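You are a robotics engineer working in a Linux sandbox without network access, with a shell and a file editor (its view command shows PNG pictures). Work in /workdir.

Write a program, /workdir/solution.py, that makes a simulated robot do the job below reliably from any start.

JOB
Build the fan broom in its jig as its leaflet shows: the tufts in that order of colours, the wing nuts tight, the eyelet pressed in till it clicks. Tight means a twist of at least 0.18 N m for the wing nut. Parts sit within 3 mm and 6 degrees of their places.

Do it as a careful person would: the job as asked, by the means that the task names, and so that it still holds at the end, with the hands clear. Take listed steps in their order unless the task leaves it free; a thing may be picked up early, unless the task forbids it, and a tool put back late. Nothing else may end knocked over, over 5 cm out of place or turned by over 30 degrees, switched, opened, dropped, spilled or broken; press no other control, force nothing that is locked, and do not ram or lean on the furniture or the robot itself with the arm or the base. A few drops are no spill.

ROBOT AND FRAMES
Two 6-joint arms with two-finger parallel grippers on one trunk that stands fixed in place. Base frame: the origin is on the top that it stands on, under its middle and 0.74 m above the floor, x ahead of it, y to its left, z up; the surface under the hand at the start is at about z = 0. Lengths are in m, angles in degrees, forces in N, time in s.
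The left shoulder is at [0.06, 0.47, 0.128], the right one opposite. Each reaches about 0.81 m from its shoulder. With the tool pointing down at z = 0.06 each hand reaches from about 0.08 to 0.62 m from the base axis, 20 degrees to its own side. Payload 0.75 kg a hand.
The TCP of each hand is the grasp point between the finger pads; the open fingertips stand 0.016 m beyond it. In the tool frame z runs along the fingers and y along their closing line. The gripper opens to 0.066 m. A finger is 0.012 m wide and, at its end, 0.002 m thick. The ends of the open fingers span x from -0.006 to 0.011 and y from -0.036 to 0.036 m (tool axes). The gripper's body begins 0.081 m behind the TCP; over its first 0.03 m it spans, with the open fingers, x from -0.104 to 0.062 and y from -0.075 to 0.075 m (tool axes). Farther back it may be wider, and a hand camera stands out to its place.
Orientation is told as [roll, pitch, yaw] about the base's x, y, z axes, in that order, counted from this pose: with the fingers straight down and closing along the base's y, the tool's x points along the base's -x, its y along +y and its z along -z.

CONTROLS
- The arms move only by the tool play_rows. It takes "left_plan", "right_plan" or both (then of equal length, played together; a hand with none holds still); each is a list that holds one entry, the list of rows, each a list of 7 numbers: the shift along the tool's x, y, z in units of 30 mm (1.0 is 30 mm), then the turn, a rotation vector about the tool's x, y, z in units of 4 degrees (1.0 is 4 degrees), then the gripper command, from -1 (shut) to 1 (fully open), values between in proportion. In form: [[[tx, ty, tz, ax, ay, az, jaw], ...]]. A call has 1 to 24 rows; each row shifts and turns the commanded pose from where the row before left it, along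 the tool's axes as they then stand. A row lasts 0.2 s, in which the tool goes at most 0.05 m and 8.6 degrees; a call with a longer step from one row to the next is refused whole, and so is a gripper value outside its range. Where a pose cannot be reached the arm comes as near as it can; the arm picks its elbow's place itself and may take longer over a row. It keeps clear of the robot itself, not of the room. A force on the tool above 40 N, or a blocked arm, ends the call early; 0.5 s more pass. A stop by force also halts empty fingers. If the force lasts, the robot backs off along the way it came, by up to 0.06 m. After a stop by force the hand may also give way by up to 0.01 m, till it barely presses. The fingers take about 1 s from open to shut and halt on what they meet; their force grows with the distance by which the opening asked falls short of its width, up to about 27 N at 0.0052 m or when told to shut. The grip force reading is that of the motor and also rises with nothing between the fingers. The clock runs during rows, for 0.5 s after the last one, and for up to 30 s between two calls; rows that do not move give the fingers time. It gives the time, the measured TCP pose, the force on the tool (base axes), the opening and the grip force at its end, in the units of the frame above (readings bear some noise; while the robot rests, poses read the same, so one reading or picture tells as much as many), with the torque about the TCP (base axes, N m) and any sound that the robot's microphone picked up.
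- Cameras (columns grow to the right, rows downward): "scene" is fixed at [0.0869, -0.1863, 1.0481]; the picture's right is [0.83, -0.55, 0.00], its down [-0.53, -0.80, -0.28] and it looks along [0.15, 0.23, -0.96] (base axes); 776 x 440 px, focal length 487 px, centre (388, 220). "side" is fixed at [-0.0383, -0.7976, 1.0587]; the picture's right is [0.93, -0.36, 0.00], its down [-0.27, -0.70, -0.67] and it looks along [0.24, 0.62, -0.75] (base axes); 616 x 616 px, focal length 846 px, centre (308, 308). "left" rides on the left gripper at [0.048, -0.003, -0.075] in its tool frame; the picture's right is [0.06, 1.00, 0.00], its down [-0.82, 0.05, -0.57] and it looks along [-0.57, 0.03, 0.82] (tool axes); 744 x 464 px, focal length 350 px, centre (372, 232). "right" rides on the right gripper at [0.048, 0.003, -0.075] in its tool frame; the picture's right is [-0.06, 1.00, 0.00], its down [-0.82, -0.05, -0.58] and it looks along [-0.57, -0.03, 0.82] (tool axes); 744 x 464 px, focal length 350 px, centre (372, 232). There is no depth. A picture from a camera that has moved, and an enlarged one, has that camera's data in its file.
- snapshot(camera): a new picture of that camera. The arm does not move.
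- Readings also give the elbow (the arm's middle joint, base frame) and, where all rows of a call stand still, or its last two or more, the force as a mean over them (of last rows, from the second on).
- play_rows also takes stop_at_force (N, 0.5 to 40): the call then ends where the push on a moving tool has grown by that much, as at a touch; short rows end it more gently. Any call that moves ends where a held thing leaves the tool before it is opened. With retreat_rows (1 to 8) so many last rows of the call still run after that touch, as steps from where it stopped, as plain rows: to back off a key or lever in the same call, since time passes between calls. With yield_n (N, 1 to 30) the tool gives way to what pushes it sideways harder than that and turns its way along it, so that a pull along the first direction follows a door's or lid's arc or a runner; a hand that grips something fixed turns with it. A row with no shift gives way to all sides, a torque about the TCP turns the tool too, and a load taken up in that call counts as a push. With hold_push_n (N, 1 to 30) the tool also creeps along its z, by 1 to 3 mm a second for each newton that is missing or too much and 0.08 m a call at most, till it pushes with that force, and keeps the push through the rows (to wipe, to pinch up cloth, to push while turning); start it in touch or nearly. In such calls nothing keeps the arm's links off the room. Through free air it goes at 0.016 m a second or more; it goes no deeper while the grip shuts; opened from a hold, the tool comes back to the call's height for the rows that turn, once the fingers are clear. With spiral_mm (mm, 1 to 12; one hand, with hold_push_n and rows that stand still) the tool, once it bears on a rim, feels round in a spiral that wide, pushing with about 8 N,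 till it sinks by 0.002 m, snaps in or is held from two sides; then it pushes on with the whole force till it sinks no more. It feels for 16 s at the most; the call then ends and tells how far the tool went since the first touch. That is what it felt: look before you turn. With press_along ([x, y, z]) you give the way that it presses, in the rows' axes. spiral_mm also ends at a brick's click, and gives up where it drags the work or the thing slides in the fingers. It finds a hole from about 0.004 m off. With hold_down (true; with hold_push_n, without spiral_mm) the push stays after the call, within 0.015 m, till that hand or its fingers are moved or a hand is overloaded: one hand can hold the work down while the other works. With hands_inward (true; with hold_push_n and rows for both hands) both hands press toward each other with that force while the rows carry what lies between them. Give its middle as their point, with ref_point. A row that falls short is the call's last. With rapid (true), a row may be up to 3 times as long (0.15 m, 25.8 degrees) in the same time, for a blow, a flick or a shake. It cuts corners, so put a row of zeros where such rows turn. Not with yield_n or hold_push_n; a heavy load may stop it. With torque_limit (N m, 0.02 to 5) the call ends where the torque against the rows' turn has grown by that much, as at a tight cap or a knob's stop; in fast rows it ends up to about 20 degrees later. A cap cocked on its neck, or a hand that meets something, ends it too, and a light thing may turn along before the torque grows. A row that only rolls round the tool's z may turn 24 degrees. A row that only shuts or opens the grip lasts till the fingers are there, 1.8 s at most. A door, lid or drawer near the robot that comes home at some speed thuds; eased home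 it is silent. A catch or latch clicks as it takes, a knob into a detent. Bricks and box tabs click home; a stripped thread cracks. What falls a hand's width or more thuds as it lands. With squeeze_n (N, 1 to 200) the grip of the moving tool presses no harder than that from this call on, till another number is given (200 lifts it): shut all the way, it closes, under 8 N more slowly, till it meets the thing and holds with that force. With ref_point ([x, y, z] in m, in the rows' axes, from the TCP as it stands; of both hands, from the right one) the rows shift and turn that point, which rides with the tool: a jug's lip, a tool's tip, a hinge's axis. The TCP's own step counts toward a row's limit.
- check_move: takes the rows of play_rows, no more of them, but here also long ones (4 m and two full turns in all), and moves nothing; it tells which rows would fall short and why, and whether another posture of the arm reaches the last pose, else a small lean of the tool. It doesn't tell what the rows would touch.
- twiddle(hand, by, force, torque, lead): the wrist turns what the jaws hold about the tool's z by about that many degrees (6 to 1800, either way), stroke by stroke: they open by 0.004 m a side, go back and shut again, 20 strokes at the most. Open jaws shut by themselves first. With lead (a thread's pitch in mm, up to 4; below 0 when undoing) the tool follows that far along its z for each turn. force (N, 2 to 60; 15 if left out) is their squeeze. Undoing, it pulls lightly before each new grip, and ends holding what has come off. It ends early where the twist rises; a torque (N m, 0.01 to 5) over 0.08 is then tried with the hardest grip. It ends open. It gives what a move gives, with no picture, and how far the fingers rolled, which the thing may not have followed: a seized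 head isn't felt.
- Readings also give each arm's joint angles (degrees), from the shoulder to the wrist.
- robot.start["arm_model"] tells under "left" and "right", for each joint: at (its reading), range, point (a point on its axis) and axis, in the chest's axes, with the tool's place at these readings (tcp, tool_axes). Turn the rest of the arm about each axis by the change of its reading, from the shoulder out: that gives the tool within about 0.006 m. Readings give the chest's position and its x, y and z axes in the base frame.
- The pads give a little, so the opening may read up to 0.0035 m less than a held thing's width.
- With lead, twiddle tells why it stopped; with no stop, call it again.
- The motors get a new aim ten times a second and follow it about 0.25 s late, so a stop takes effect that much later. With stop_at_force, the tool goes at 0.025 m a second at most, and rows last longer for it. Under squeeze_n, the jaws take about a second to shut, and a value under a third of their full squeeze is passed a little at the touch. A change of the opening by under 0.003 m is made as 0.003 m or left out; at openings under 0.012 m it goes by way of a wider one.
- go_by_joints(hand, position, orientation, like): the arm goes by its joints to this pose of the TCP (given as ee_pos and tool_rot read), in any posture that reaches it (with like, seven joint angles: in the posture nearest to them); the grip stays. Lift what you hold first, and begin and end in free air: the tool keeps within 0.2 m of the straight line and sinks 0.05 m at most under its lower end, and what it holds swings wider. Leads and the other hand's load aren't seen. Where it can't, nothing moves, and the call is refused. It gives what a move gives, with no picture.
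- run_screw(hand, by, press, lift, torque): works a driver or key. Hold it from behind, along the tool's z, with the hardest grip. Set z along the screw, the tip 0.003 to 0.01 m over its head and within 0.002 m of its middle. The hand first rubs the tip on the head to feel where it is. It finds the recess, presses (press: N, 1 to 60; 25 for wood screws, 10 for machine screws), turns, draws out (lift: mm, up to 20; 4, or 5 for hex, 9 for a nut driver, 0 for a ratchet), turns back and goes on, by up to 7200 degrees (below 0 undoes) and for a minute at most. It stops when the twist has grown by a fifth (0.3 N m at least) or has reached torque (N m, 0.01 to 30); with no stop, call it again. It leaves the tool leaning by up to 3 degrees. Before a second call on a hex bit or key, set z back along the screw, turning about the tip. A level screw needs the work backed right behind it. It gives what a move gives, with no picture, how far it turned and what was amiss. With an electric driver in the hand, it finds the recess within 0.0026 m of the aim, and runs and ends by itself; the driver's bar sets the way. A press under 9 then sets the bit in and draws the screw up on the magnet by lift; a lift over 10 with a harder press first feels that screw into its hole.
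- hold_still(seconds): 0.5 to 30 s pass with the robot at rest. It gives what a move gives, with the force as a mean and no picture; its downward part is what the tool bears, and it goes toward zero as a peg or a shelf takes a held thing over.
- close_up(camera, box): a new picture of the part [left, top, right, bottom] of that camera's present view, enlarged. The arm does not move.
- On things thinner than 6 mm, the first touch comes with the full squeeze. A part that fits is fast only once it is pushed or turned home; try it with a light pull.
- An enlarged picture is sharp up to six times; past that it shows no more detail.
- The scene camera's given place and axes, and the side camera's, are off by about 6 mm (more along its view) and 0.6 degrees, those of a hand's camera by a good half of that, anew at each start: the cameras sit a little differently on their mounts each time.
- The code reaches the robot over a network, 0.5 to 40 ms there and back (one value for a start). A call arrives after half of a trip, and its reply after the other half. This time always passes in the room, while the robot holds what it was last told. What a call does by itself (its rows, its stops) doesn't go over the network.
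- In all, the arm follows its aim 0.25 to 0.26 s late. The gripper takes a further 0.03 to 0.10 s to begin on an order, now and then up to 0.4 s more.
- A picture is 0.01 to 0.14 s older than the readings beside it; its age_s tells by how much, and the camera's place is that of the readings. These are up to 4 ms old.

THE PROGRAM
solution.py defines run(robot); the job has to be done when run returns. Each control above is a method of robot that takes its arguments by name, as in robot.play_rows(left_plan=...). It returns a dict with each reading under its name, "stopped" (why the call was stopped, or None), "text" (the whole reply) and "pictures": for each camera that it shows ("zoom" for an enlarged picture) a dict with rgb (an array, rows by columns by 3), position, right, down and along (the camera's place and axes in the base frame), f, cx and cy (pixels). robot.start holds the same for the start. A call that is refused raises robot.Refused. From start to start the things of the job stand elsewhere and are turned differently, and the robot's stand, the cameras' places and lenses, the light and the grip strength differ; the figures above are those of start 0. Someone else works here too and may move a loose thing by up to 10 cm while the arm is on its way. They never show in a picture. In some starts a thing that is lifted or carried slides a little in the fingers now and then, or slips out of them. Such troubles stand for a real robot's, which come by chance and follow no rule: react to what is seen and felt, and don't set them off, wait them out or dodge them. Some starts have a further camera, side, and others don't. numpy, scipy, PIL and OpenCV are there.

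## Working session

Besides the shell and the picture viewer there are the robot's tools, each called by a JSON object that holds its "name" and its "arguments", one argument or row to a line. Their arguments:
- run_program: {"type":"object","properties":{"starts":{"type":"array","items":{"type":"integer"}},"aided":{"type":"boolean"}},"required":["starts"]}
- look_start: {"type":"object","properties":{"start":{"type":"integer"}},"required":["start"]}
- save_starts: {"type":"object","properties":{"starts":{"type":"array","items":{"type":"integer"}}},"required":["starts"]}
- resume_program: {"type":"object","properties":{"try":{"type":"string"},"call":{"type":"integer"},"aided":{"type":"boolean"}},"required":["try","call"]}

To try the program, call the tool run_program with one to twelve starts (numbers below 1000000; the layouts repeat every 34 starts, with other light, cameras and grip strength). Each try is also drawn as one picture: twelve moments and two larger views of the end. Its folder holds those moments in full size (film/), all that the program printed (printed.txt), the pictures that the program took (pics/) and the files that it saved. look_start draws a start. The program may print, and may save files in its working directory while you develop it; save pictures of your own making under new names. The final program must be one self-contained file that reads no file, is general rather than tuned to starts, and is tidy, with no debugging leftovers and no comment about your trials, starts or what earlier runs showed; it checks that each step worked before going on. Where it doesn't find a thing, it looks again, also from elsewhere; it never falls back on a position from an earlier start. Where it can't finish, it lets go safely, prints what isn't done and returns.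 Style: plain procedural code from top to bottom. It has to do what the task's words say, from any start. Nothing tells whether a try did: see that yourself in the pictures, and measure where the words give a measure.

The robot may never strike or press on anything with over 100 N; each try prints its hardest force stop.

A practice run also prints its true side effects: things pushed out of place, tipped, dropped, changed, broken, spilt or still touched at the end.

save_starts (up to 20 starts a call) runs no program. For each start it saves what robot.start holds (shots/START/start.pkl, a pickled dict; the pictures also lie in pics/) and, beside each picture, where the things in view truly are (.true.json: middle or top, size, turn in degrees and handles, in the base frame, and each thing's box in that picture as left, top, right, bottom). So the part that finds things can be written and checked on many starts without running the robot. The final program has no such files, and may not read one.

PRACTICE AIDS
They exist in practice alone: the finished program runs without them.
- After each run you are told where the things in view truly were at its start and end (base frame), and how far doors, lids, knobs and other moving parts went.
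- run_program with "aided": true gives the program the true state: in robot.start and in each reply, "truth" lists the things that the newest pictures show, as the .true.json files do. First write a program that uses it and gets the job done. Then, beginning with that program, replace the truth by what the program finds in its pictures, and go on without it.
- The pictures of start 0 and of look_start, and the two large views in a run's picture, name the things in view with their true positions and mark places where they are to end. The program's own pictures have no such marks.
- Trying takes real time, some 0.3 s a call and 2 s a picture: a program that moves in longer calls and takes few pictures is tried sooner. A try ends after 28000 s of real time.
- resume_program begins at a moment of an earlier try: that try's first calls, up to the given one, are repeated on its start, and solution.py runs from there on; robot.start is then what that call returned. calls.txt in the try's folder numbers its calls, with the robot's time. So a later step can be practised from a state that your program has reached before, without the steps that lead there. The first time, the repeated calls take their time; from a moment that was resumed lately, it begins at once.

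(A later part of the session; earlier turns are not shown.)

```bash
cd /workdir; cat src/a_base.py src/b_models.py src/c_vision.py
```

```text
"""Builds the fan broom in its jig. Lengths are in mm, angles in degrees, poses are 4 x 4 matrices."""
import itertools

import cv2
import numpy as np
from numpy.linalg import inv, norm
from scipy.optimize import least_squares
from scipy.spatial import ConvexHull
from scipy.spatial.transform import Rotation

HANDS = ('left', 'right')
ARM = {hand: {} for hand in HANDS}
CAMERA = {}
ROOM = {}
PARTS = []


class Trouble(Exception):
    """A step that did not work."""


# ---------------------------------------------------------------- geometry

def shift(x=0., y=0., z=0.):
    pose = np.eye(4)
    pose[:3, 3] = x, y, z
    return pose


def turn(axis, angle):
    i, j = {'x': (1, 2), 'y': (2, 0), 'z': (0, 1)}[axis]
    pose = np.eye(4)
    pose[i, i] = pose[j, j] = np.cos(np.radians(angle))
    pose[j, i] = np.sin(np.radians(angle))
    pose[i, j] = -pose[j, i]
    return pose


def twist(vector):
    """The pose for three shifts and a rotation vector."""
    pose = shift(*vector[:3])
    pose[:3, :3] = cv2.Rodrigues(np.radians(np.array(vector[3:], float)))[0]
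    return pose


def untwist(pose):
    return np.r_[pose[:3, 3], Rotation.from_matrix(pose[:3, :3]).as_rotvec(degrees=True)]


def apply(pose, points):
    return np.asarray(points, float) @ pose[:3, :3].T + pose[:3, 3]


def flat(x, y, yaw, z=0.):
    return shift(x, y, z) @ turn('z', yaw)


def heading(pose):
    return np.degrees(np.arctan2(pose[1, 0], pose[0, 0]))


def lean(pose):
    return np.degrees(np.arccos(min(1., abs(pose[2, 2]))))


def wrap(angle, period=360.):
    return (angle + period / 2) % period - period / 2


def apart(first, second):
    return norm(first[:2, 3] - second[:2, 3])


def polar(radius, angle):
    """A point of the fan; the angle counts from its middle line."""
    return radius * np.sin(np.radians(angle)), radius * np.cos(np.radians(angle))


def pointing(yaw, pitch=0., roll=0.):
    """The tool pointing down; a positive pitch leans it away from its camera."""
    return turn('z', yaw) @ turn('y', pitch) @ turn('x', roll) @ turn('y', 180)


# ---------------------------------------------------------------- shapes of the things

TABLE, WOOD, BROWN, RED, YELLOW, GREEN, BLUE, STRAW, STEEL, HUB, HOLE, DULL, UNSURE = range(13)
TINTS = np.array([(0, 0, 0), (.17, .36, 0), (.38, .25, 0), (.68, .06, 0), (.07, .72, 0), (-.34, .66, 0), (-.35, -.47, 0),
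                  (.11, .19, 0), (0, -.03, 0), (0, -.03, 0), (.38, .25, 0), (.2, .2, 0), (0, 0, 0)])
PLATE = [(35, -110), (125.4, 59.8), (164, 169.3), (65, 242.2)]
PLATE += [(-x, y) for x, y in PLATE[::-1]]
STUDS = [polar(112, 47.7), (0, 83), polar(112, -47.7)]
STUD_TOP, CLAMP_TOP, FAN_TOP, HANDLE_TOP = 55., 42.7, 33.7, 30.
EYE_HOLE = (0, -85)
SLOT_PITCH, SLOT_END = 12, 94.3
WING = [(5, 1), (8, 1), (16, 8), (18, 16), (15, 20.15), (8.9, 18.1), (5, 9.1)]


def prism(outline, bottom, top):
    return np.array([(x, y, z) for z in (bottom, top) for x, y in outline], float)


def circle(radius, middle=(0, 0), corners=16):
    return np.array([polar(radius, angle) for angle in np.arange(corners) * 360 / corners]) + middle


def block(x0, x1, y0, y1, bottom, top):
    return prism([(x0, y0), (x1, y0), (x1, y1), (x0, y1)], bottom, top)


def lathed(profile, middle=(0, 0), corners=16):
    """A round body from (radius, height) pairs."""
    return np.array([(x, y, z) for radius, z in profile for x, y in circle(radius, middle, corners)])


def arc(inner, outer, half, bottom, top, pieces):
    angles = np.linspace(-half, half, pieces + 1)
    return [prism([polar(inner, a), polar(outer, a), polar(outer, b), polar(inner, b)], bottom, top)
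            for a, b in zip(angles, angles[1:])]


def ring(inner, outer, bottom, top, chamfer):
    """A ring with chamfered rims, in convex pieces."""
    section = [point for r, s in ((inner, 1), (outer, -1)) for z, t in ((bottom, 1), (top, -1))
               for point in ((r + s * chamfer, z), (r, z + t * chamfer))]
    return [np.array([(*polar(r, angle + side), z) for r, z in section for side in (0, 15)]) for angle in range(0, 360, 15)]


def make_model(solids, spacing, backdrop=TABLE, rough=0.):
    """Faces and evenly spaced edge points of a list of convex (corners, material) solids with so rough a surface."""
    planes, points, tangents, owners = [], [], [], []
    for corners, material in solids:
        hull = ConvexHull(corners)
        planes.append(hull.equations[np.unique(hull.equations.round(3) + 0., axis=0, return_index=True)[1]])
        for face, neighbours in enumerate(hull.neighbors if material != UNSURE else []):
            for k, other in enumerate(neighbours):
                if other > face and hull.equations[face, :3] @ hull.equations[other, :3] < .9999:
                    start, end = corners[np.delete(hull.simplices[face], k)]
                    count = max(1, round(norm(end - start) / spacing))
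                    points += [start + (end - start) * (i + .5) / count for i in range(count)]
                    tangents += [(end - start) / norm(end - start)] * count
                    owners += [material] * count
    return dict(planes=np.vstack(planes).astype(np.float32), firsts=np.cumsum([0] + [len(p) for p in planes[:-1]]),
                materials=np.array([material for _, material in solids]), points=np.array(points),
                tangents=np.array(tangents), owners=np.array(owners), corners=np.vstack([corners for corners, _ in solids]),
                backdrop=backdrop, rough=rough)


def slot_wall(slot, side, radius):
    return apply(turn('z', -slot * SLOT_PITCH), [8.5 * side, np.sqrt(radius ** 2 - 8.5 ** 2), 0])[:2]


def stud_solid(foot, middle=(0, 0), corners=12):
    return lathed([(2.95, foot), (2.95, STUD_TOP - 1.5), (2, STUD_TOP)], middle, corners)


def jig_solids():
    stock = arc(73, SLOT_END, 54.2, 12, 33.5, 12) + arc(93.5, 130.1, 54.2, 12, 20, 12)
    stock += [block(-13, 13, -70, 76, 12, HANDLE_TOP), block(-15, 15, -100, -70, 12, HANDLE_TOP)]
    stock += [prism([slot_wall(k, 1, 93.5), slot_wall(k, 1, 129.4), slot_wall(k + 1, -1, 129.4),
                     slot_wall(k + 1, -1, 93.5)], 12, 32) for k in range(-3, 3)]
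    wood = [prism(PLATE, 0, 12), block(-14.8, 14.8, -110, -100.5, 12, 23.5)] + arc(200.5, 215.6, 43.1, 12, 20.4, 10)
    pins = []
    for side in (-1, 1):
        stock.append(prism([slot_wall(3 * side, side, 93.5), slot_wall(3 * side, side, 129.3), polar(130.1, 45 * side),
                            polar(130.1, 54.2 * side), polar(93.5, 54.2 * side)], 12, 33.5))
        wood += [block(14 * side, 27.8 * side, y - 12.3, y + 12.3, 12, 23.5) for y in (22.1, -47.9)]
        pins += [prism(circle(4.4, (x * side, y), 12), 12, top) for x, y, top in ((70.1, 19.8, 13), (102.7, 88.9, 24))]
    beside = [block(121, 129, -205, -35, 0, 12), block(113, 137, -205, -35, 0, 3), block(20, 60, -195, -155, 0, 22)]
    studs, hole = [stud_solid(FAN_TOP, stud) for stud in STUDS], [prism(circle(6.5, EYE_HOLE, 24), 13, HANDLE_TOP + .02)]
    groups = (stock, BROWN), (studs, STEEL), (hole, HOLE), (wood, WOOD), (pins, HUB), (beside, UNSURE)
    return [(solid, material) for group, material in groups for solid in group]


def tuft_solids(colour):
    """A tuft along y, from its butt at the origin."""
    along_y = turn('x', -90)
    straw = np.vstack([lathed([(6.5, 75)], corners=8), lathed([(1, 170)], corners=8) * (19, 7, 1)])
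    return [(apply(along_y, lathed([(6.8, 2.3), (6.8, 59.7)])), colour),
            (apply(along_y, lathed([(5.2, 0), (5.6, 75)])), DULL), (apply(along_y, straw), UNSURE)]


def clamp_solids():
    holes = [prism(circle(3.75, stud), -.02, 9.02) for stud in STUDS]
    return [(s, RED) for s in arc(73, 129, 54, 0, 9, 24)] + [(s, DULL) for s in holes]


def washer_solids():
    return [(s, STEEL) for s in ring(3.5, 11, 0, 2.6, .5)]


def nut_solids():
    wing = np.array([(x, y, z) for x, z in WING for y in (-1.75, 1.75)])
    return [(wing, STEEL), (wing * (-1, 1, 1), STEEL)] + [(s, HUB) for s in ring(3.35, 7, 0, 9.1, .5)]


def eyelet_solids():
    shank = [lathed([(5.1, 0), (6.4, 2.1), (6.4, 12)], corners=24)]
    return [(s, STEEL) for s in ring(4, 11.5, 12, 21, .5)] + [(s, HUB) for s in shank]

# ---------------------------------------------------------------- pictures and edge fitting

CREASED = (STEEL, HUB, WOOD, BROWN)
LOOSE = ((WOOD, HUB), (RED, DULL))


def given_pose(raw):
    """The camera's pose as the robot tells it."""
    pose = shift(*np.array(raw['position']) * 1000)
    pose[:3, :3] = Rotation.from_matrix(np.array([raw['right'], raw['down'], raw['along']]).T).as_matrix()
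    return pose


def lens_of(camera, raw):
    """A picture's camera data, without its colours."""
    return dict(camera=camera, f=raw['f'], centre=np.array([raw['cx'], raw['cy']]),
                free=np.ones(np.shape(raw['rgb'])[:2], np.uint8))


def white_balance(raw):
    """The gains that make the plain surfaces in a picture grey."""
    rgb = np.asarray(raw['rgb'], np.float32)[::4, ::4].reshape(-1, 3)
    tint = tint_of(rgb)
    plain = tint[(np.abs(tint).max(1) < .25) & (rgb.min(1) > 60)]
    cast = np.median(plain, 0) if len(plain) > 500 else np.zeros(2)
    return np.exp([-cast[0], 0, cast[1]]).astype(np.float32)


def tint_of(rgb):
    """Red against green and green against blue, which shade hardly changes."""
    return -np.diff(np.log(rgb + 12), axis=-1)


def project(pic, points, pose=np.eye(4)):
    seen = apply(inv(pic['pose']) @ pose, points)
    return pic['f'] * seen[..., :2] / np.maximum(seen[..., 2:], 1) + pic['centre'], seen[..., 2]


def sample(image, pixels, border=cv2.BORDER_REPLICATE):
    pixels = (pixels - .5).astype(np.float32)
    return cv2.remap(image, pixels[..., 0], pixels[..., 1], cv2.INTER_LINEAR, borderMode=border)


def is_framed(pic, pixels):
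    return (pixels > 3).all(-1) & (pixels < np.subtract(pic['free'].shape[::-1], 3)).all(-1)


def in_view(pic, pixels):
    inside = is_framed(pic, pixels)
    u, v = np.moveaxis(np.where(inside[..., None], pixels, 0).astype(int), -1, 0)
    return inside & (pic['free'][v, u] > 0)


def top_view(pic, area, height, cell):
    """The level plane at this height over (x0, x1, y0, y1): colours, what is in view, and each cell's place."""
    x, y = np.meshgrid(np.arange(area[0], area[1], cell), np.arange(area[2], area[3], cell))
    places = np.stack([x, y, np.full(x.shape, height)], -1)
    pixels, depth = project(pic, places)
    seen = in_view(pic, pixels) & (depth > 20)
    coarse = cell * pic['f'] / np.median(depth[seen]) if seen.any() else 1
    rgb = cv2.GaussianBlur(pic['rgb'], (0, 0), .4 * coarse) if coarse > 1.3 else pic['rgb']
    return sample(rgb, np.clip(pixels, -9, 9999)), seen, places


def first_hit(model, pic, pose, pixels):
    """Material, depth and surface normal of the model at these pixels."""
    camera, planes, breaks = inv(pose) @ pic['pose'], model['planes'], model['firsts'][1:]
    rays = np.float32(camera[:3, :3] @ np.c_[(pixels - pic['centre']) / pic['f'], np.ones(len(pixels))].T)
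    heights = np.float32(planes @ camera[:, 3] + 1e-6)
    nearness = (planes[:, :3] / -heights[:, None]) @ rays
    hits = np.zeros((len(breaks) + 2, len(pixels)), np.float32)
    for hit, solid, front in zip(hits[1:], np.split(nearness, breaks), np.split(heights > 0, breaks)):
        if front.any():
            enter = solid[front].min(0)
            hit[:] = enter * (enter > solid[~front].max(0, initial=0))
    nearest, material = hits.max(0), np.r_[model['backdrop'], model['materials']][hits.argmax(0)]
    face = planes[(nearness == nearest).argmax(0), :3]
    return material, 1 / np.maximum(nearest, 1e-9), face * np.isin(material, CREASED)[:, None]


def differ(first, second, crease):
    """Whether two hits lie on other materials, or on either side of a crease in metal."""
    return (first[0] != second[0]) | (norm(first[2] - second[2], axis=1) > crease)


def outline(model, pic, pose):
    """The numbers of the model's visible edge points, with their normals and steps of tint."""
    pixels, depth = project(pic, model['points'], pose)
    along = project(pic, model['points'] + .1 * model['tangents'], pose)[0] - pixels
    length = norm(along, axis=1)
    keep = np.flatnonzero((depth > 20) & in_view(pic, pixels) & (length * depth > .035 * pic['f']))
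    normals = along[keep, ::-1] * (1, -1) / length[keep, None]
    if not len(keep):
        return keep, normals, normals
    crease = .7 if pic['f'] > 7 * depth[keep].mean() else .95
    before, after = (first_hit(model, pic, pose, pixels[keep] + normals * s) for s in (-.05, .05))
    good = differ(before, after, crease) & (before[0] != UNSURE) & (after[0] != UNSURE)
    good &= np.abs(np.minimum(before[1], after[1]) - depth[keep]) < 1.2
    for near, s in ((before, -2.5), (after, 2.5)):
        if good.any():
            beside = first_hit(model, pic, pose, (pixels[keep] + normals * s)[good])
            good[good] = ~differ([a[good] for a in near], beside, crease)
    return keep[good], normals[good], (TINTS[after[0]] - TINTS[before[0]])[good]


def find_edges(pic, pixels, normals, steps, reach):
    """How far along each normal the picture has its edge, and whether it has one."""
    offsets = np.arange(-reach - 4, reach + 4.1, .5)
    line = pixels[:, None] + normals[:, None] * offsets[:, None]
    across = (normals[:, ::-1] * (1, -1))[:, None]
    profile = np.mean([sample(pic['rgb'], line + across * s) for s in (-1.5, -.5, .5, 1.5)], 0)
    slope = np.pad(norm(profile[:, 2:] - profile[:, :-2], axis=2), ((0, 0), (1, 1)))
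    size = norm(steps, axis=1)
    colours = np.dstack([tint_of(profile), np.log(profile[..., 1] + 12)])
    summed = np.cumsum((colours * (steps / np.maximum(size, .01)[:, None] ** 2)[:, None]).sum(2), 1)
    j = np.arange(8, len(offsets) - 8)
    tinted = np.minimum((summed[:, j + 6] - summed[:, j + 1] - summed[:, j - 2] + summed[:, j - 7]) / 5, 1)
    plain = slope[:, j] / (slope[:, j] + 12)
    strength = np.where((size > .1)[:, None], tinted, plain)
    best = (strength * np.exp(-.5 * (offsets[j] / (.9 * reach)) ** 2)).argmax(1)
    rows = np.arange(len(best))[:, None]
    found = strength[rows[:, 0], best] > .3
    peak = j[best] - 3 + slope[rows, j[best, None] + np.arange(-3, 4)].argmax(1)
    weights = slope[rows, peak[:, None] + np.arange(-2, 3)] ** 2
    return offsets[peak] + .5 * weights @ np.arange(-2, 3) / (weights.sum(1) + 1e-6), found


def fit_model(model, pic, guess, doubt, reaches, frame=None, edges=outline, play=()):
    """Move the model onto the picture's edges, held to the guess by its doubt along and about the frame's axes.

    With a play, and doubts for it, the jig's plate and the clamp may also move against the stock, each in x, y and yaw.
    Gives the pose, the share of the outline that fits, the number of fitting points, the spread left and the play.
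    """
    frame = guess if frame is None else frame
    start, doubt, rest = np.r_[np.zeros(6), play], np.array(doubt, float), inv(frame) @ guess
    move, grain = start, max(1., model['rough'] * pic['f'] / norm(pic['pose'][:3, 3] - frame[:3, 3]))
    for reach in (max(3, int(reach / grain)) for reach in reaches):
        shown, normals, steps = edges(model, pic, frame @ twist(move[:6]) @ rest)

        def placed(vector):
            points = model['points'][shown]
            for materials, loose in zip(LOOSE, vector[6:].reshape(-1, 3)):
                points = np.where(np.isin(model['owners'][shown, None], materials), apply(flat(*loose), points), points)
            return project(pic, points, frame @ twist(vector[:6]) @ rest)[0]

        pixels = placed(move)
        offsets, found = find_edges(pic, pixels, normals * grain, steps, reach) if len(shown) else (0, np.zeros(0, bool))
        if found.sum() < 8:
            return guess, 0., 0, doubt, play

        def misfit(vector):
            return (((placed(vector) - pixels) * normals).sum(1) / grain - offsets)[found]

        for k in range(6):
            error = misfit(move)
            slopes = np.array([(misfit(move + e * 1e-3) - error) * 1e3 for e in np.eye(len(move))]).T
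            scale = max(.5, reach / 2 * .6 ** k)
            weights = 1 / (1 + (error / scale) ** 2) / (2 * scale) ** 2
            stiffness = slopes.T @ (slopes * weights[:, None]) + np.diag(doubt ** -2)
            move = move - np.linalg.solve(stiffness, slopes.T @ (weights * error) + (move - start) / doubt ** 2)
    fitting = int((np.abs(misfit(move)) < 1).sum())
    return frame @ twist(move[:6]) @ rest, fitting / len(shown), fitting, np.sqrt(np.diag(inv(stiffness))), move[6:]


def best_matches(layers, stencil, yaws):
    """For each cell, the best correlation of the layers with the stencil of each yaw, and that yaw."""
    best, best_yaw = np.full(layers[0].shape, -np.inf, np.float32), np.zeros(layers[0].shape)
    for yaw in yaws:
        score = sum(cv2.filter2D(np.float32(layer), -1, np.float32(kernel), borderType=cv2.BORDER_CONSTANT)
                    for layer, kernel in zip(layers, stencil(yaw)))
        best_yaw[score > best] = yaw
        best = np.maximum(best, score)
    return best, best_yaw


def paint(solids, pose, radius, cell):
    """The footprint of convex solids in a square of cells about the origin."""
    half = int(radius / cell)
    image = np.zeros((2 * half + 1, 2 * half + 1), np.uint8)
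    for corners in solids:
        cells = (apply(pose, corners)[:, :2] / cell + half) * 16
        cv2.fillConvexPoly(image, cv2.convexHull(cells.round().astype(np.int32)), 1, shift=4)
    return image.astype(np.float32)


def likeness(rgb, material, width=.11):
    return np.exp(-.5 * (norm(tint_of(rgb) - TINTS[material, :2], axis=-1) / width) ** 2)


def spot_jig(pic, area, yaws):
    """The jig's rough pose from its two wood colours, and how much of it matches."""
    rgb, seen, places = top_view(pic, area, 20, 4)
    wood, brown = likeness(rgb, WOOD) * seen, likeness(rgb, BROWN) * seen
    stock = [corners for corners, material in jig_solids() if material == BROWN]
    plate = [prism(PLATE, 0, 1)]

    def stencil(yaw):
        pose = turn('z', yaw) @ shift(0, -80)
        inner, whole = paint(stock, pose, 230, 4), paint(plate, pose, 230, 4)
        around = cv2.dilate(whole, np.ones((13, 13))) - whole
        return (whole - 3 * inner - around) / whole.sum(), (3 * inner - .5 * whole - .5 * around) / whole.sum()

    score, yaw = best_matches((wood, brown), stencil, yaws)
    cell = np.unravel_index(score.argmax(), score.shape)
    return flat(*places[cell][:2], yaw[cell]) @ shift(0, -80), score[cell]
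```

```bash
cd /workdir; cat src/d_arm.py src/e_calib.py
```

```text
# ---------------------------------------------------------------- the arms

SIGN = {'left': -1, 'right': 1}
JOINT_LOW = np.array([-170, -95, 30, -150, 12, -172])
JOINT_HIGH = np.array([170, 66, 160, 150, 121, 172])
SAG = np.array([0, -1., -.55, 0, 0, 0])
FRICTION = np.array([.12, .7, .35, .15, .2, .25])
FINE = np.array([.025, .03, .08, .1, .1, .3])
FULL_OPEN = 66.
TIP = np.array([3.7, 0, 15.2])
BODY = np.array([(0, y, -100, 22) for y in (-55, -28, 0, 28, 55)] + [(0, 0, z, 35) for z in (-130, -165, -200)]
                + [(50, 0, -78, 14), (30, 0, -88, 12), (-80, 0, -108, 27), (-50, 0, -120, 18)])
FINGER_TIP = block(-1.26, 8.75, -.1, 1.58, 15.22, 15.22)[:4]
FINGER_NECK = block(-14, 15.7, 3.46, 17.34, -20, -20)[:4]
FINGER_ROOT = block(-23, 20, 5, 33, -62, -27)
FINGER = np.vstack([FINGER_TIP + (FINGER_NECK - FINGER_TIP) * share for share in (0, .12, .25, .45, .7, 1)] + [FINGER_ROOT])
FINGER = np.vstack([FINGER, (FINGER[::2] + FINGER[1::2]) / 2])


def shoulder(hand):
    return np.array([60., -470. * SIGN[hand], 128.])


def links(hand, q):
    """Poses of the elbow, the wrist and the tool at these joint angles."""
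    s = SIGN[hand]
    elbow = shift(*shoulder(hand)) @ turn('z', s * q[0]) @ turn('y', q[1]) @ shift(60, 0, 300)
    wrist = elbow @ turn('y', q[2]) @ shift(z=300)
    return elbow, wrist, wrist @ turn('z', s * q[3]) @ turn('y', q[4]) @ turn('z', s * q[5]) @ shift(z=199.7)


def forward(hand, q):
    return links(hand, q)[2]


def inverse(hand, pose):
    s, wrist = SIGN[hand], apply(pose, [0, 0, -199.7]) - shoulder(hand)
    reach, upper = norm(wrist), np.hypot(60, 300)
    bearing, drop = np.degrees([np.arctan2(wrist[1], wrist[0]), np.arccos(wrist[2] / reach)])
    at_shoulder, at_wrist = (np.degrees(np.arccos(np.clip((a * a + reach * reach - b * b) / (2 * a * reach), -1, 1)))
                             for a, b in ((upper, 300), (300, upper)))
    q1 = drop - at_shoulder - np.degrees(np.arctan2(60, 300))
    rest = (turn('z', bearing) @ turn('y', drop + at_wrist)).T @ pose
    return np.array([s * bearing, q1, drop + at_wrist - q1, s * np.degrees(np.arctan2(rest[1, 2], rest[0, 2])),
                     np.degrees(np.arccos(np.clip(rest[2, 2], -1, 1))), s * np.degrees(np.arctan2(rest[2, 1], -rest[2, 0]))])


def tool(hand):
    """Where the tool truly is."""
    return forward(hand, ARM[hand]['q'] + ARM[hand]['offsets'])


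def joints_for(hand, pose):
    """The joint readings at which the tool truly has this pose, or None if it is out of reach."""
    true = inverse(hand, pose)
    q = true - ARM[hand]['offsets']
    return q if min(true[2], q[2]) > JOINT_LOW[2] and (q > JOINT_LOW).all() and (q < JOINT_HIGH).all() else None


def within_reach(hand, poses):
    """The first of these poses that the arm reaches."""
    for pose in poses:
        if joints_for(hand, pose) is not None:
            return pose
    raise Trouble('a pose is out of reach')


def read_pose(reply, hand):
    pose = shift(*np.array(reply[hand + '_ee_pos']) * 1000)
    pose[:3, :3] = Rotation.from_euler('xyz', reply[hand + '_tool_rot'], degrees=True).as_matrix()
    return pose @ turn('y', 180)


def call(control, **arguments):
    """One call of the robot; its readings are noted."""
    robot = ROOM['robot']
    try:
        reply = getattr(robot, control)(**arguments)
    except robot.Refused as refusal:
        raise Trouble(f'{control} was refused: {refusal}')
    ROOM['heard'] += ''.join(line for line in reply.get('text', '').splitlines() if line.startswith('heard'))
    for hand in HANDS:
        if hand + '_ee_pos' in reply:
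            ARM[hand].update(q=inverse(hand, read_pose(reply, hand)), width=reply[hand + '_gripper_width'] * 1000,
                             joints=reply[hand + '_joint angles'])
    return reply


def play(hand, poses, pace=45., **options):
    """Send the arm through these commanded poses; gives why it did not get through, or None."""
    arm, rows = ARM[hand], []
    for pose in poses:
        step = untwist(inv(arm['sent']) @ pose)
        count = int(max(1, np.ceil(norm(step[:3]) / pace), np.ceil(norm(step[3:]) / 8.4)))
        for k in range(count):
            along = apply(twist([0, 0, 0, *(-step[3:] * k / count)]), step[:3])
            rows.append(row(hand, np.r_[along, step[3:]] / count))
        arm['sent'] = pose
    return play_rows(hand, rows, **options)


def row(hand, step):
    return [*map(float, step[:3] / 30), *map(float, step[3:] / 4), ARM[hand]['jaw'] / 33 - 1]


def play_rows(hand, rows, **options):
    """Play rows that end at the pose noted as sent; gives why the arm did not get there, or None."""
    arm, reason = ARM[hand], None
    for first in range(0, len(rows), 24):
        reply = call('play_rows', **{hand + '_plan': [rows[first:first + 24]]}, **options)
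        reason = reply['stopped'] or next((key for key in reply if key.startswith(hand + ' hand out of reach')), None)
        if reason:
            break
    miss = untwist(inv(arm['sent']) @ forward(hand, arm['q'] + SAG))
    if reason or norm(miss[:3]) > 25 or norm(miss[3:]) > 6:
        resync(hand)
    return reason


def resync(hand):
    """Tell the arm its commanded pose outright, so that rows count from a known one."""
    for height in (0, 4, 12):
        pose = ARM[hand]['sent'] = shift(z=height) @ forward(hand, ARM[hand]['q'] + SAG)
        angles = Rotation.from_matrix((pose @ turn('y', 180))[:3, :3]).as_euler('xyz', degrees=True)
        try:
            call('go_by_joints', hand=hand, position=(pose[:3, 3] / 1000).tolist(), orientation=angles.tolist(),
                 like=list(ARM[hand]['joints']))
            return
        except Trouble:
            continue


def glide(hand, path, pace=45., urge=1., **options):
    """Run through joint angles, leading each joint by its sag and its friction."""
    poses, last = [], ARM[hand]['q']
    for q in path:
        poses.append(forward(hand, q + SAG + urge * FRICTION * np.clip((q - last) / FINE, -1, 1)))
        last = q
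    return play(hand, poses, pace, **options)


def between(hand, start, end, pace=45.):
    """Joint angles from start to end, about a row apart."""
    poses = [forward(hand, start + (end - start) * share) for share in np.linspace(0, 1, 7)]
    steps = np.array([untwist(inv(a) @ b) for a, b in zip(poses, poses[1:])])
    count = int(6 * max(norm(steps[:, :3], axis=1).max() / pace, norm(steps[:, 3:], axis=1).max() / 8.4) * 1.1) + 1
    return [start + (end - start) * (k + 1) / count for k in range(count)]


def straight(hand, start, goal, pace):
    """Joint angles along the straight way between two true poses, or None if some are out of reach."""
    step = untwist(inv(start) @ goal)
    count = int(max(norm(step[:3]) / pace, norm(step[3:]) / 7)) + 1
    path = [joints_for(hand, start @ twist(step * (k + 1) / count)) for k in range(count)]
    return None if any(q is None for q in path) else path


def slide(hand, goal, pace=20., **options):
    path = straight(hand, tool(hand), goal, pace)
    if path is None:
        raise Trouble('a pose is out of reach')
    return glide(hand, path, **options)


def settle(hand, goal, tolerance, tries=8):
    """Nudge the joints till the fingertips are at the goal."""
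    aim, urge = joints_for(hand, goal), np.ones(6)
    for _ in range(tries if aim is not None else 0):
        miss = apply(tool(hand), TIP) - apply(goal, TIP)
        if norm(miss[:2]) < tolerance and abs(miss[2]) < tolerance + .3:
            return True
        before = ARM[hand]['q']
        glide(hand, [aim], urge=urge)
        stuck = np.abs(ARM[hand]['q'] - before) < .3 * np.abs(aim - before) - FINE / 2
        urge = np.where(stuck, np.minimum(urge + .3, 2.2), 1)
    return False


def go(hand, goal, pace, tolerance):
    slide(hand, goal, pace)
    settle(hand, goal, tolerance)


def touch_down(hand, goal):
    """Go down to a pose and a little beyond it, till something stops the fingers."""
    for depth in (1, 3, 5):
        slide(hand, shift(z=-depth) @ goal)
        if apply(tool(hand), TIP)[2] > apply(goal, TIP)[2] - depth + 1:
            break


def relax(hand):
    """Stay in place without pressing on anything."""
    glide(hand, [ARM[hand]['q']])


def jaws(hand, width, **options):
    ARM[hand]['jaw'] = float(width)
    return play(hand, [ARM[hand]['sent']], **options)


def roll(hand, angle, step=24., **options):
    """Turn the wrist alone, clockwise as seen from above; gives the reason of a stop, or None."""
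    count = int(np.ceil(abs(angle) / step))
    ARM[hand]['sent'] = ARM[hand]['sent'] @ turn('z', angle)
    return play_rows(hand, [row(hand, np.array([0, 0, 0, 0, 0, angle / count]))] * count, **options)


def faces(corners):
    return np.unique(ConvexHull(corners).equations.round(4), axis=0)


def beyond(planes, points):
    """How far each point lies outside each face."""
    return points @ planes[:, :3].T + planes[:, 3]


def distance(solids, points):
    """About how far each point is from the nearest of some convex solids, given by their faces."""
    firsts = np.cumsum([0] + [len(solid) for solid in solids[:-1]])
    return np.maximum.reduceat(beyond(np.vstack(solids), points), firsts, axis=1).min(1)


def finger_points(width):
    side = np.c_[FINGER + (0, width / 2, 0), np.zeros(len(FINGER))]
    return np.vstack([side, side * (1, -1, 1, 1)])


def clearance(hand, q, solids, points):
    """The least room between the solids and the arm with these (x, y, z, radius) points on its tool."""
    elbow, wrist, pose = links(hand, q + ARM[hand]['offsets'])
    forearm = np.linspace(elbow[:3, 3], wrist[:3, 3], 6)
    spine = np.vstack([forearm, apply(elbow, [(-60, 0, 0)])])
    return (distance(solids, np.vstack([apply(pose, points[:, :3]), spine])) - np.r_[points[:, 3], [30] * 6, 45]).min()


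def bulk(hand):
    """The gripper and what it holds, as points on the tool."""
    return np.vstack([BODY, finger_points(max(ARM[hand]['jaw'], ARM[hand]['width'])), ARM[hand]['load']])


def inward(hand, pose):
    """The level direction from a pose to the arm's shoulder."""
    return np.r_[shoulder(hand)[:2] - pose[:2, 3], 0] / norm(shoulder(hand)[:2] - pose[:2, 3])


def raised(hand, pose):
    """Joint angles up from the pose till all is above the work: straight up as far as the reach and the room allow."""
    points, path = bulk(hand), []
    while (distance(ROOM['low'], apply(pose, points[:, :3])) - points[:, 3]).min() < 22 and len(path) < 12:
        steps = [(way, shift(*(inward(hand, pose) * way + (0, 0, 15))) @ pose) for way in (0, 6, 12, 20, -6, -12, -20)]
        steps = [(way, higher, joints_for(hand, higher)) for way, higher in steps if joints_for(hand, higher) is not None]
        if not steps:
            break
        _, pose, q = min(steps, key=lambda step: abs(step[0]) / 4 - min(clearance(hand, step[2], ROOM['tall'], points), 6))
        path.append(q)
    return path


def tucked(hand, q):
    """The arm drawn in at the same bearing and wrist roll."""
    return np.array([q[0], -18., 104., 0., 94., q[5]])


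def lifted(hand, q, height):
    """The arm with its tool higher by so much, and drawn in as far as that needs."""
    pose = forward(hand, q + ARM[hand]['offsets'])
    higher = (joints_for(hand, shift(*(inward(hand, pose) * way + (0, 0, height))) @ pose) for way in (0, 15, 30, 60))
    return next((joints for joints in higher if joints is not None), tucked(hand, q))


def travel(hand, goal, tries=2):
    """Go up, over and down to a true pose, by the lowest route that keeps clear of the room."""
    end = joints_for(hand, within_reach(hand, [goal]))
    up, down = [ARM[hand]['q']] + raised(hand, tool(hand)), raised(hand, goal)[::-1] + [end]
    other = HANDS[hand == 'left']
    solids = ROOM['tall'] + ROOM['low'] + [faces(arm_hull(other))]
    ends, routes = (up[-1], down[0]), []
    drawn_in = [tucked(hand, q) for q in ends]
    for via in ([], *([lifted(hand, q, height) for q in ends] for height in (20, 45)), drawn_in[:1], drawn_in[1:], drawn_in):
        stops = [up[-1]] + via + [down[0]]
        route = [q for a, b in zip(stops, stops[1:]) for q in between(hand, a, b)]
        room = [clearance(hand, q, solids, bulk(hand)) for q in [up[-1]] + route]
        routes.append((min(room) - min(room[0], room[-1], 18), route))
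        if routes[-1][0] > -3:
            break
    reason = glide(hand, up[1:] + max(routes, key=lambda r: r[0])[1] + down[1:])
    if reason and tries > 1 and 'out of reach' in reason:
        return travel(hand, goal, tries - 1)
    if reason:
        raise Trouble(f'the {hand} arm did not get there: {reason}')
    resync(hand)


def is_allowed(hand, q):
    """Whether the robot lets the arm take this posture; near its own body it has to be asked."""
    if clearance(hand, q, ROOM['body'], np.vstack([BODY, finger_points(FULL_OPEN)])) > 18:
        return True
    stops = [ARM[hand]['q'], tucked(hand, ARM[hand]['q']), tucked(hand, q), lifted(hand, q, 90), q]
    poses = [ARM[hand]['sent']] + [forward(hand, a + (b - a) * k / 4) for a, b in zip(stops, stops[1:]) for k in range(1, 5)]
    rows = [row(hand, untwist(inv(a) @ b)) for a, b in zip(poses, poses[1:])]
    return 'fall short' not in call('check_move', **{hand + '_plan': [rows]})['text']


def arm_hull(hand):
    elbow, wrist, pose = links(hand, ARM[hand]['q'])
    spine = np.vstack([shoulder(hand), elbow[:3, 3], wrist[:3, 3], apply(pose, bulk(hand)[:, :3])])
    return (spine[:, None] + 30 * np.vstack([np.eye(3), -np.eye(3)])).reshape(-1, 3)


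def is_parked(hand):
    return np.abs(ARM[hand]['q'] - tucked(hand, np.zeros(6))).max() < 8


def park(hand):
    """Draw the arm in at its own side of the table."""
    if not is_parked(hand):
        travel(hand, forward(hand, tucked(hand, np.zeros(6)) + ARM[hand]['offsets']))


def lay_out_room():
    """The fixed things as convex solids: the tall ones, and what lies low on the table."""
    jig, leaflet = ROOM['jig'], ROOM['jig'] @ ROOM['leaflet']
    mast = [lathed([(50, 0), (50, 45)]), lathed([(34, 0), (34, 95)]),
            np.vstack([lathed([(20, 90)]), lathed([(30, 700)], (-100, 0))])]
    bases = [lathed([(r, 0), (r, z)], shoulder(hand)[:2], 8) for hand in HANDS for r, z in ((108, 15), (70, 150))]
    stand = [(x, y, z) for y in (-212, 212) for x, z in ((-2, 0), (-2, 8), (150, 270), (195, 0))]
    walls = [apply(jig, block(-900, 900, 718, 1000, -10, 900)), apply(leaflet, block(200, 400, -1000, 1000, -10, 900))]
    other_work = apply(jig, block(-170, 250, -900, -560, 0, 110))
    ROOM['tall'] = [faces(solid) for solid in mast + bases + walls + [apply(leaflet, stand), other_work]]
    ROOM['body'] = [faces(solid) for solid in mast + [lathed([(132, 0), (96, 175)], shoulder(hand)[:2]) for hand in HANDS]]
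    ROOM['fittings'] = [faces(apply(jig, corners)) for corners, _ in jig_solids()]
    ROOM['low'] = [faces(block(-900, 1500, -1500, 1500, -100, 25)), faces(apply(jig, prism(PLATE, 0, 42))),
                   faces(apply(jig, block(-108, 108, 45, 130, 0, 66)))]


def take_turn(hand):
    """Only one arm is out over the table at a time."""
    park(HANDS[hand == 'left'])


# ---------------------------------------------------------------- cameras and calibration

JIG_MIDDLE = shift(0, 83, 33)
SHEET = shift(z=5) @ turn('y', 30)
SHEET_CORNERS = np.array([(0, -210, 0), (0, 210, 0), (0, 210, 297), (0, -210, 297)], float)


def hide(pic, pose, corners, margin=0):
    """Leave out the part of the picture that this convex body covers."""
    pixels, depth = project(pic, corners, pose)
    if depth.min() > 3:
        hull = cv2.convexHull(np.clip(pixels, -3e4, 3e4).astype(np.int32))
        cv2.fillConvexPoly(pic['free'], hull, 0)
        cv2.polylines(pic['free'], [hull], True, 0, 2 * margin + 1)


def without(pic, bodies, margin):
    """The picture without what these convex bodies, and so many mm around them, cover."""
    pic = dict(pic, free=pic['free'].copy())
    for corners in bodies:
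        hide(pic, np.eye(4), corners, round(margin * pic['f'] / norm(corners.mean(0) - pic['pose'][:3, 3])))
    return pic


def hide_fingers(pic, pose, width):
    for side in (1, -1):
        for corners in (np.vstack([FINGER_TIP, FINGER_NECK, FINGER_ROOT[4:] * (.7, .7, 1)]), FINGER_ROOT,
                        block(-25, 22, 5, 75, -80, -55)):
            hide(pic, pose, (corners + (0, width / 2, 0)) * (1, side, 1), 4)


def prepare(camera, raw):
    """A picture with the best known pose of its camera."""
    pic = dict(lens_of(camera, raw), rgb=np.asarray(raw['rgb'], np.float32) * CAMERA[camera]['gains'], pose=eye(camera))
    if camera in HANDS:
        pic['tool'] = tool(camera)
        hide_fingers(pic, pic['tool'], ARM[camera]['width'])
    return pic


def eye(camera):
    """The camera's present pose."""
    return tool(camera) @ ARM[camera]['mount'] if camera in HANDS else CAMERA[camera]['pose']


def take(camera, box=None):
    reply = call('snapshot', camera=camera) if box is None else call('close_up', camera=camera, box=box)
    return prepare(camera, next(iter(reply['pictures'].values())))


def take_close(camera, points, margin):
    """An enlarged picture of these points and the margin around them."""
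    lens = dict(CAMERA[camera], pose=eye(camera))
    pixels, depth = project(lens, points)
    size = np.array(lens['free'].shape[::-1], float)
    share = np.clip(((np.ptp(pixels, axis=0) + 2 * margin * lens['f'] / max(depth.min(), 20)) / size).max(), .25, 1)
    corner = np.clip((pixels.min(0) + pixels.max(0) - size * share) / 2, 0, size * (1 - share))
    return take(camera, np.r_[corner, corner + size * share].round().astype(int).tolist() if share < .9 else None)


def line_edges(model, pic, pose):
    """Like outline, for a model that is only a list of lines, with the same step of colour across each."""
    pixels = project(pic, model['points'], pose)[0]
    along = project(pic, model['points'] + .1 * model['tangents'], pose)[0] - pixels
    keep = np.flatnonzero(in_view(pic, pixels))
    normals = along[:, ::-1] * (1, -1) / (norm(along, axis=1)[:, None] + 1e-9)
    return keep, normals[keep], np.tile(model['step'], (len(keep), 1))


def line_model(lines, count, step):
    shares = np.linspace(.1, .9, count)[:, None]
    return dict(points=np.vstack([a + (b - a) * shares for a, b in lines]), step=step, rough=0.,
                tangents=np.vstack([np.tile((b - a) / norm(b - a), (count, 1)) for a, b in lines]))


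def find_mount(hand):
    """Where the camera sits, from the outline of the open fingers."""
    lines = []
    for side in (1, -1):
        tip, neck = ((corners + (0, ARM[hand]['width'] / 2, 0)) * (1, side, 1) for corners in (FINGER_TIP, FINGER_NECK))
        lines += [line[::side] for line in ((neck[2], tip[2]), (tip[1], tip[0]), (tip[0], neck[0]))]
    pic = take(hand)
    pic['free'][:] = 1
    pose, share = fit_model(line_model(lines, 16, (0, 0, -.6)), pic, pic['tool'], (4, 4, 5, .4, .4, .4),
                            (40, 25, 12, 6, 3), edges=line_edges)[:2]
    if share > .75:
        ARM[hand]['mount'] = inv(pose) @ pic['pose']
    return share > .75


def calibrate():
    """Fit the joints' offsets and the jig's place to all views of the jig."""
    def misfit(x):
        ROOM['jig'], ARM['left']['offsets'], ARM['right']['offsets'] = flat(*x[:3]), x[3:9], x[9:]
        rows = [(x - ROOM['first fit']) / (15, 15, 2, *[2, .7, .7, 2, 2, 2] * 2)]
        for hand, q, seen, spread in ROOM['views']:
            camera = forward(hand, q + ARM[hand]['offsets']) @ ARM[hand]['mount']
            rows.append(untwist(inv(ROOM['jig'] @ JIG_MIDDLE) @ camera @ seen @ JIG_MIDDLE) / spread)
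        return np.concatenate(rows)

    ROOM['fit'] = least_squares(misfit, ROOM['fit'], loss='soft_l1', f_scale=2., max_nfev=12).x
    misfit(ROOM['fit'])
    lay_out_room()


def bearing(hand, point):
    return np.degrees(np.arctan2(point[1] - shoulder(hand)[1], point[0] - shoulder(hand)[0]))


def is_free(hand, pose, room=15):
    q = joints_for(hand, pose)
    return q is not None and clearance(hand, q, ROOM['tall'] + ROOM['low'], bulk(hand)) > room


def view_pose(hand, point, range_, yaws, pitches):
    """The first free pose of the tool from which its camera has the point ahead of the fingers, at that range."""
    ray = np.array([0, -.23, 1])
    ahead, outward = apply(ARM[hand]['mount'], ray / norm(ray) * range_), flat(*point[:2], bearing(hand, point), point[2])
    poses = (outward @ turn('y', -leaning) @ pointing(yaw, pitch) @ shift(*-ahead)
             for leaning in (0, 10, 20, 30) for pitch in pitches for yaw in yaws)
    return next((pose for pose in poses if is_free(hand, pose)), None)


def look_from(hand, point, range_, turned, pitches=(0, 15, 30)):
    """Bring the hand's camera to see a point, with the hand turned by about so much; tells whether it can."""
    pose = view_pose(hand, point, range_, turned * np.array([1, .8, 1.3, .5, 1.6]), pitches)
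    if pose is not None:
        take_turn(hand)
        ARM[hand]['jaw'] = FULL_OPEN
        travel(hand, pose)
    return pose is not None


def views_of(point, range_, turns, count):
    """Bring a camera to see a point from so many sides, one after the other; gives its hand each time."""
    hands = sorted(HANDS, key=lambda hand: norm(point[:2] - shoulder(hand)[:2]) + 200 * is_parked(hand))
    return itertools.islice((hand for hand in hands for turned in turns if look_from(hand, point, range_, turned)), count)


def find_jig(pic):
    """The jig's pose in a picture of the whole table, or None."""
    guess, score = spot_jig(pic, (0, 800, -500, 500), range(-180, 180, 6))
    pic['free'] &= cv2.erode((pic['rgb'].max(2) > 60).astype(np.uint8), np.ones((3, 3)))
    reaches = (25, 18, 12, 7, 4, 3) if pic['camera'] in HANDS else (8, 5, 3, 2)
    doubt = (15, 15, 15, 4, 4, 5) if pic['camera'] in HANDS else (15, 15, 10, 1, 1, 5)
    pose, share, count = fit_model(ROOM['model'], pic, guess, doubt, reaches)[:3]
    return pose if score > .15 and share > .5 and count > 100 else None


def find_leaflet(pics):
    """Where the leaflet stands beside the jig: its white sheet is brighter than all around it."""
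    rim = line_model(list(zip(SHEET_CORNERS, np.roll(SHEET_CORNERS, -1, 0))), 20, (0, 0, .25))
    inward = np.cross((1, 0, 0), rim['tangents']) * 5
    poses = np.array([flat(x, y, yaw) for x in range(150, 240, 4) for y in range(-80, 280, 6) for yaw in range(-8, 9, 2)])
    score = np.zeros(len(poses))
    for pic in pics:
        light, sides = np.log(cv2.blur(pic['rgb'].min(2), (3, 3)) + 12), []
        for points in (rim['points'] + inward, rim['points'] - inward):
            moved = np.einsum('nij,kj->nki', poses, np.c_[apply(SHEET, points), np.ones(len(points))])[..., :3]
            pixels, depth = project(pic, moved, ROOM['jig'])
            sides.append(np.where(in_view(pic, pixels) & (depth > 20), sample(light, np.clip(pixels, -9, 9999)), np.nan))
        score += np.nansum(np.clip(sides[0] - sides[1], -.1, .25) * (sides[0] > np.median(light) - .3), 1)
    return poses[score.argmax()] if score.max() > 4 else None


def look_at_jig(hand, range_, turned, pitches):
    if not look_from(hand, apply(ROOM['jig'], [0, 70, 30]), range_, turned, pitches):
        return
    pic = take(hand)
    if any(view[0] == hand for view in ROOM['views']):
        seen, share, _, spread = fit_model(ROOM['model'], pic, ROOM['jig'], (15, 15, 15, 4, 4, 4), (25, 14, 7, 4, 3))[:4]
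    else:
        seen, share, spread = find_jig(dict(pic, free=pic['free'].copy())), 1., np.zeros(6)
    if seen is not None and share > .6:
        ROOM['views'].append((hand, ARM[hand]['q'], inv(pic['pose']) @ seen, np.hypot(3 * spread, [.5] * 3 + [.12] * 3)))
        calibrate()


def set_up(robot):
    """Find the jig and the leaflet, and learn how far the arms and their cameras are off."""
    ROOM.update(robot=robot, views=[], heard='', mistakes=[], misses=[], play=np.zeros(6), model=make_model(jig_solids(), 3), jig=flat(360, -90, 0), leaflet=shift(150, 95))
    lay_out_room()
    for hand in HANDS:
        pose = read_pose(robot.start, hand)
        mount = inv(pose) @ given_pose(robot.start['pictures'][hand])
        ARM[hand].update({'q': inverse(hand, pose), 'sent': pose, 'offsets': np.zeros(6), 'mount': mount,
                          'joints': robot.start[hand + '_joint angles'], 'jaw': FULL_OPEN, 'width': FULL_OPEN,
                          'load': np.zeros((0, 4)), 'part': None})
    for camera, raw in robot.start['pictures'].items():
        CAMERA[camera] = dict(lens_of(camera, raw), gains=white_balance(raw), pose=given_pose(raw))
    for hand in HANDS:
        resync(hand)
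        park(hand)
        for angle in (0, 40, -40, 80):
            if angle:
                slide(hand, tool(hand) @ turn('z', angle))
            if find_mount(hand):
                break
        else:
            raise Trouble(f'the {hand} fingers were not recognised')
    ROOM['fixed'] = [camera for camera in robot.start['pictures'] if camera not in HANDS]
    pics = {camera: take(camera) for camera in ROOM['fixed']}
    seen = {camera: find_jig(pic) for camera, pic in pics.items()}
    seen = {camera: pose for camera, pose in seen.items() if pose is not None}
    for pose in list(seen.values())[:1]:
        ROOM['jig'] = flat(*pose[:2, 3], heading(pose))
    ROOM['fit'] = ROOM['first fit'] = np.r_[ROOM['jig'][:2, 3], heading(ROOM['jig']), np.zeros(12)]
    pics = [dict(pics[camera], pose=ROOM['jig'] @ inv(pose) @ pics[camera]['pose']) for camera, pose in seen.items()]
    leaflet = find_leaflet(pics)
    ROOM['leaflet'] = ROOM['leaflet'] if leaflet is None else leaflet
    lay_out_room()
    for hand in HANDS:
        for view in ((300, 0, (5, -5, -15)), (200, 80, (0, 15, 30)), (200, -80, (0, 15, 30)), (190, 0, (15, 0, -10))):
            look_at_jig(hand, *view)
        if sum(view[0] == hand for view in ROOM['views']) < 2:
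            raise Trouble(f'the {hand} camera did not find the jig')
        park(hand)
    for camera, pose in seen.items():
        CAMERA[camera]['pose'] = ROOM['jig'] @ inv(pose) @ CAMERA[camera]['pose']
```

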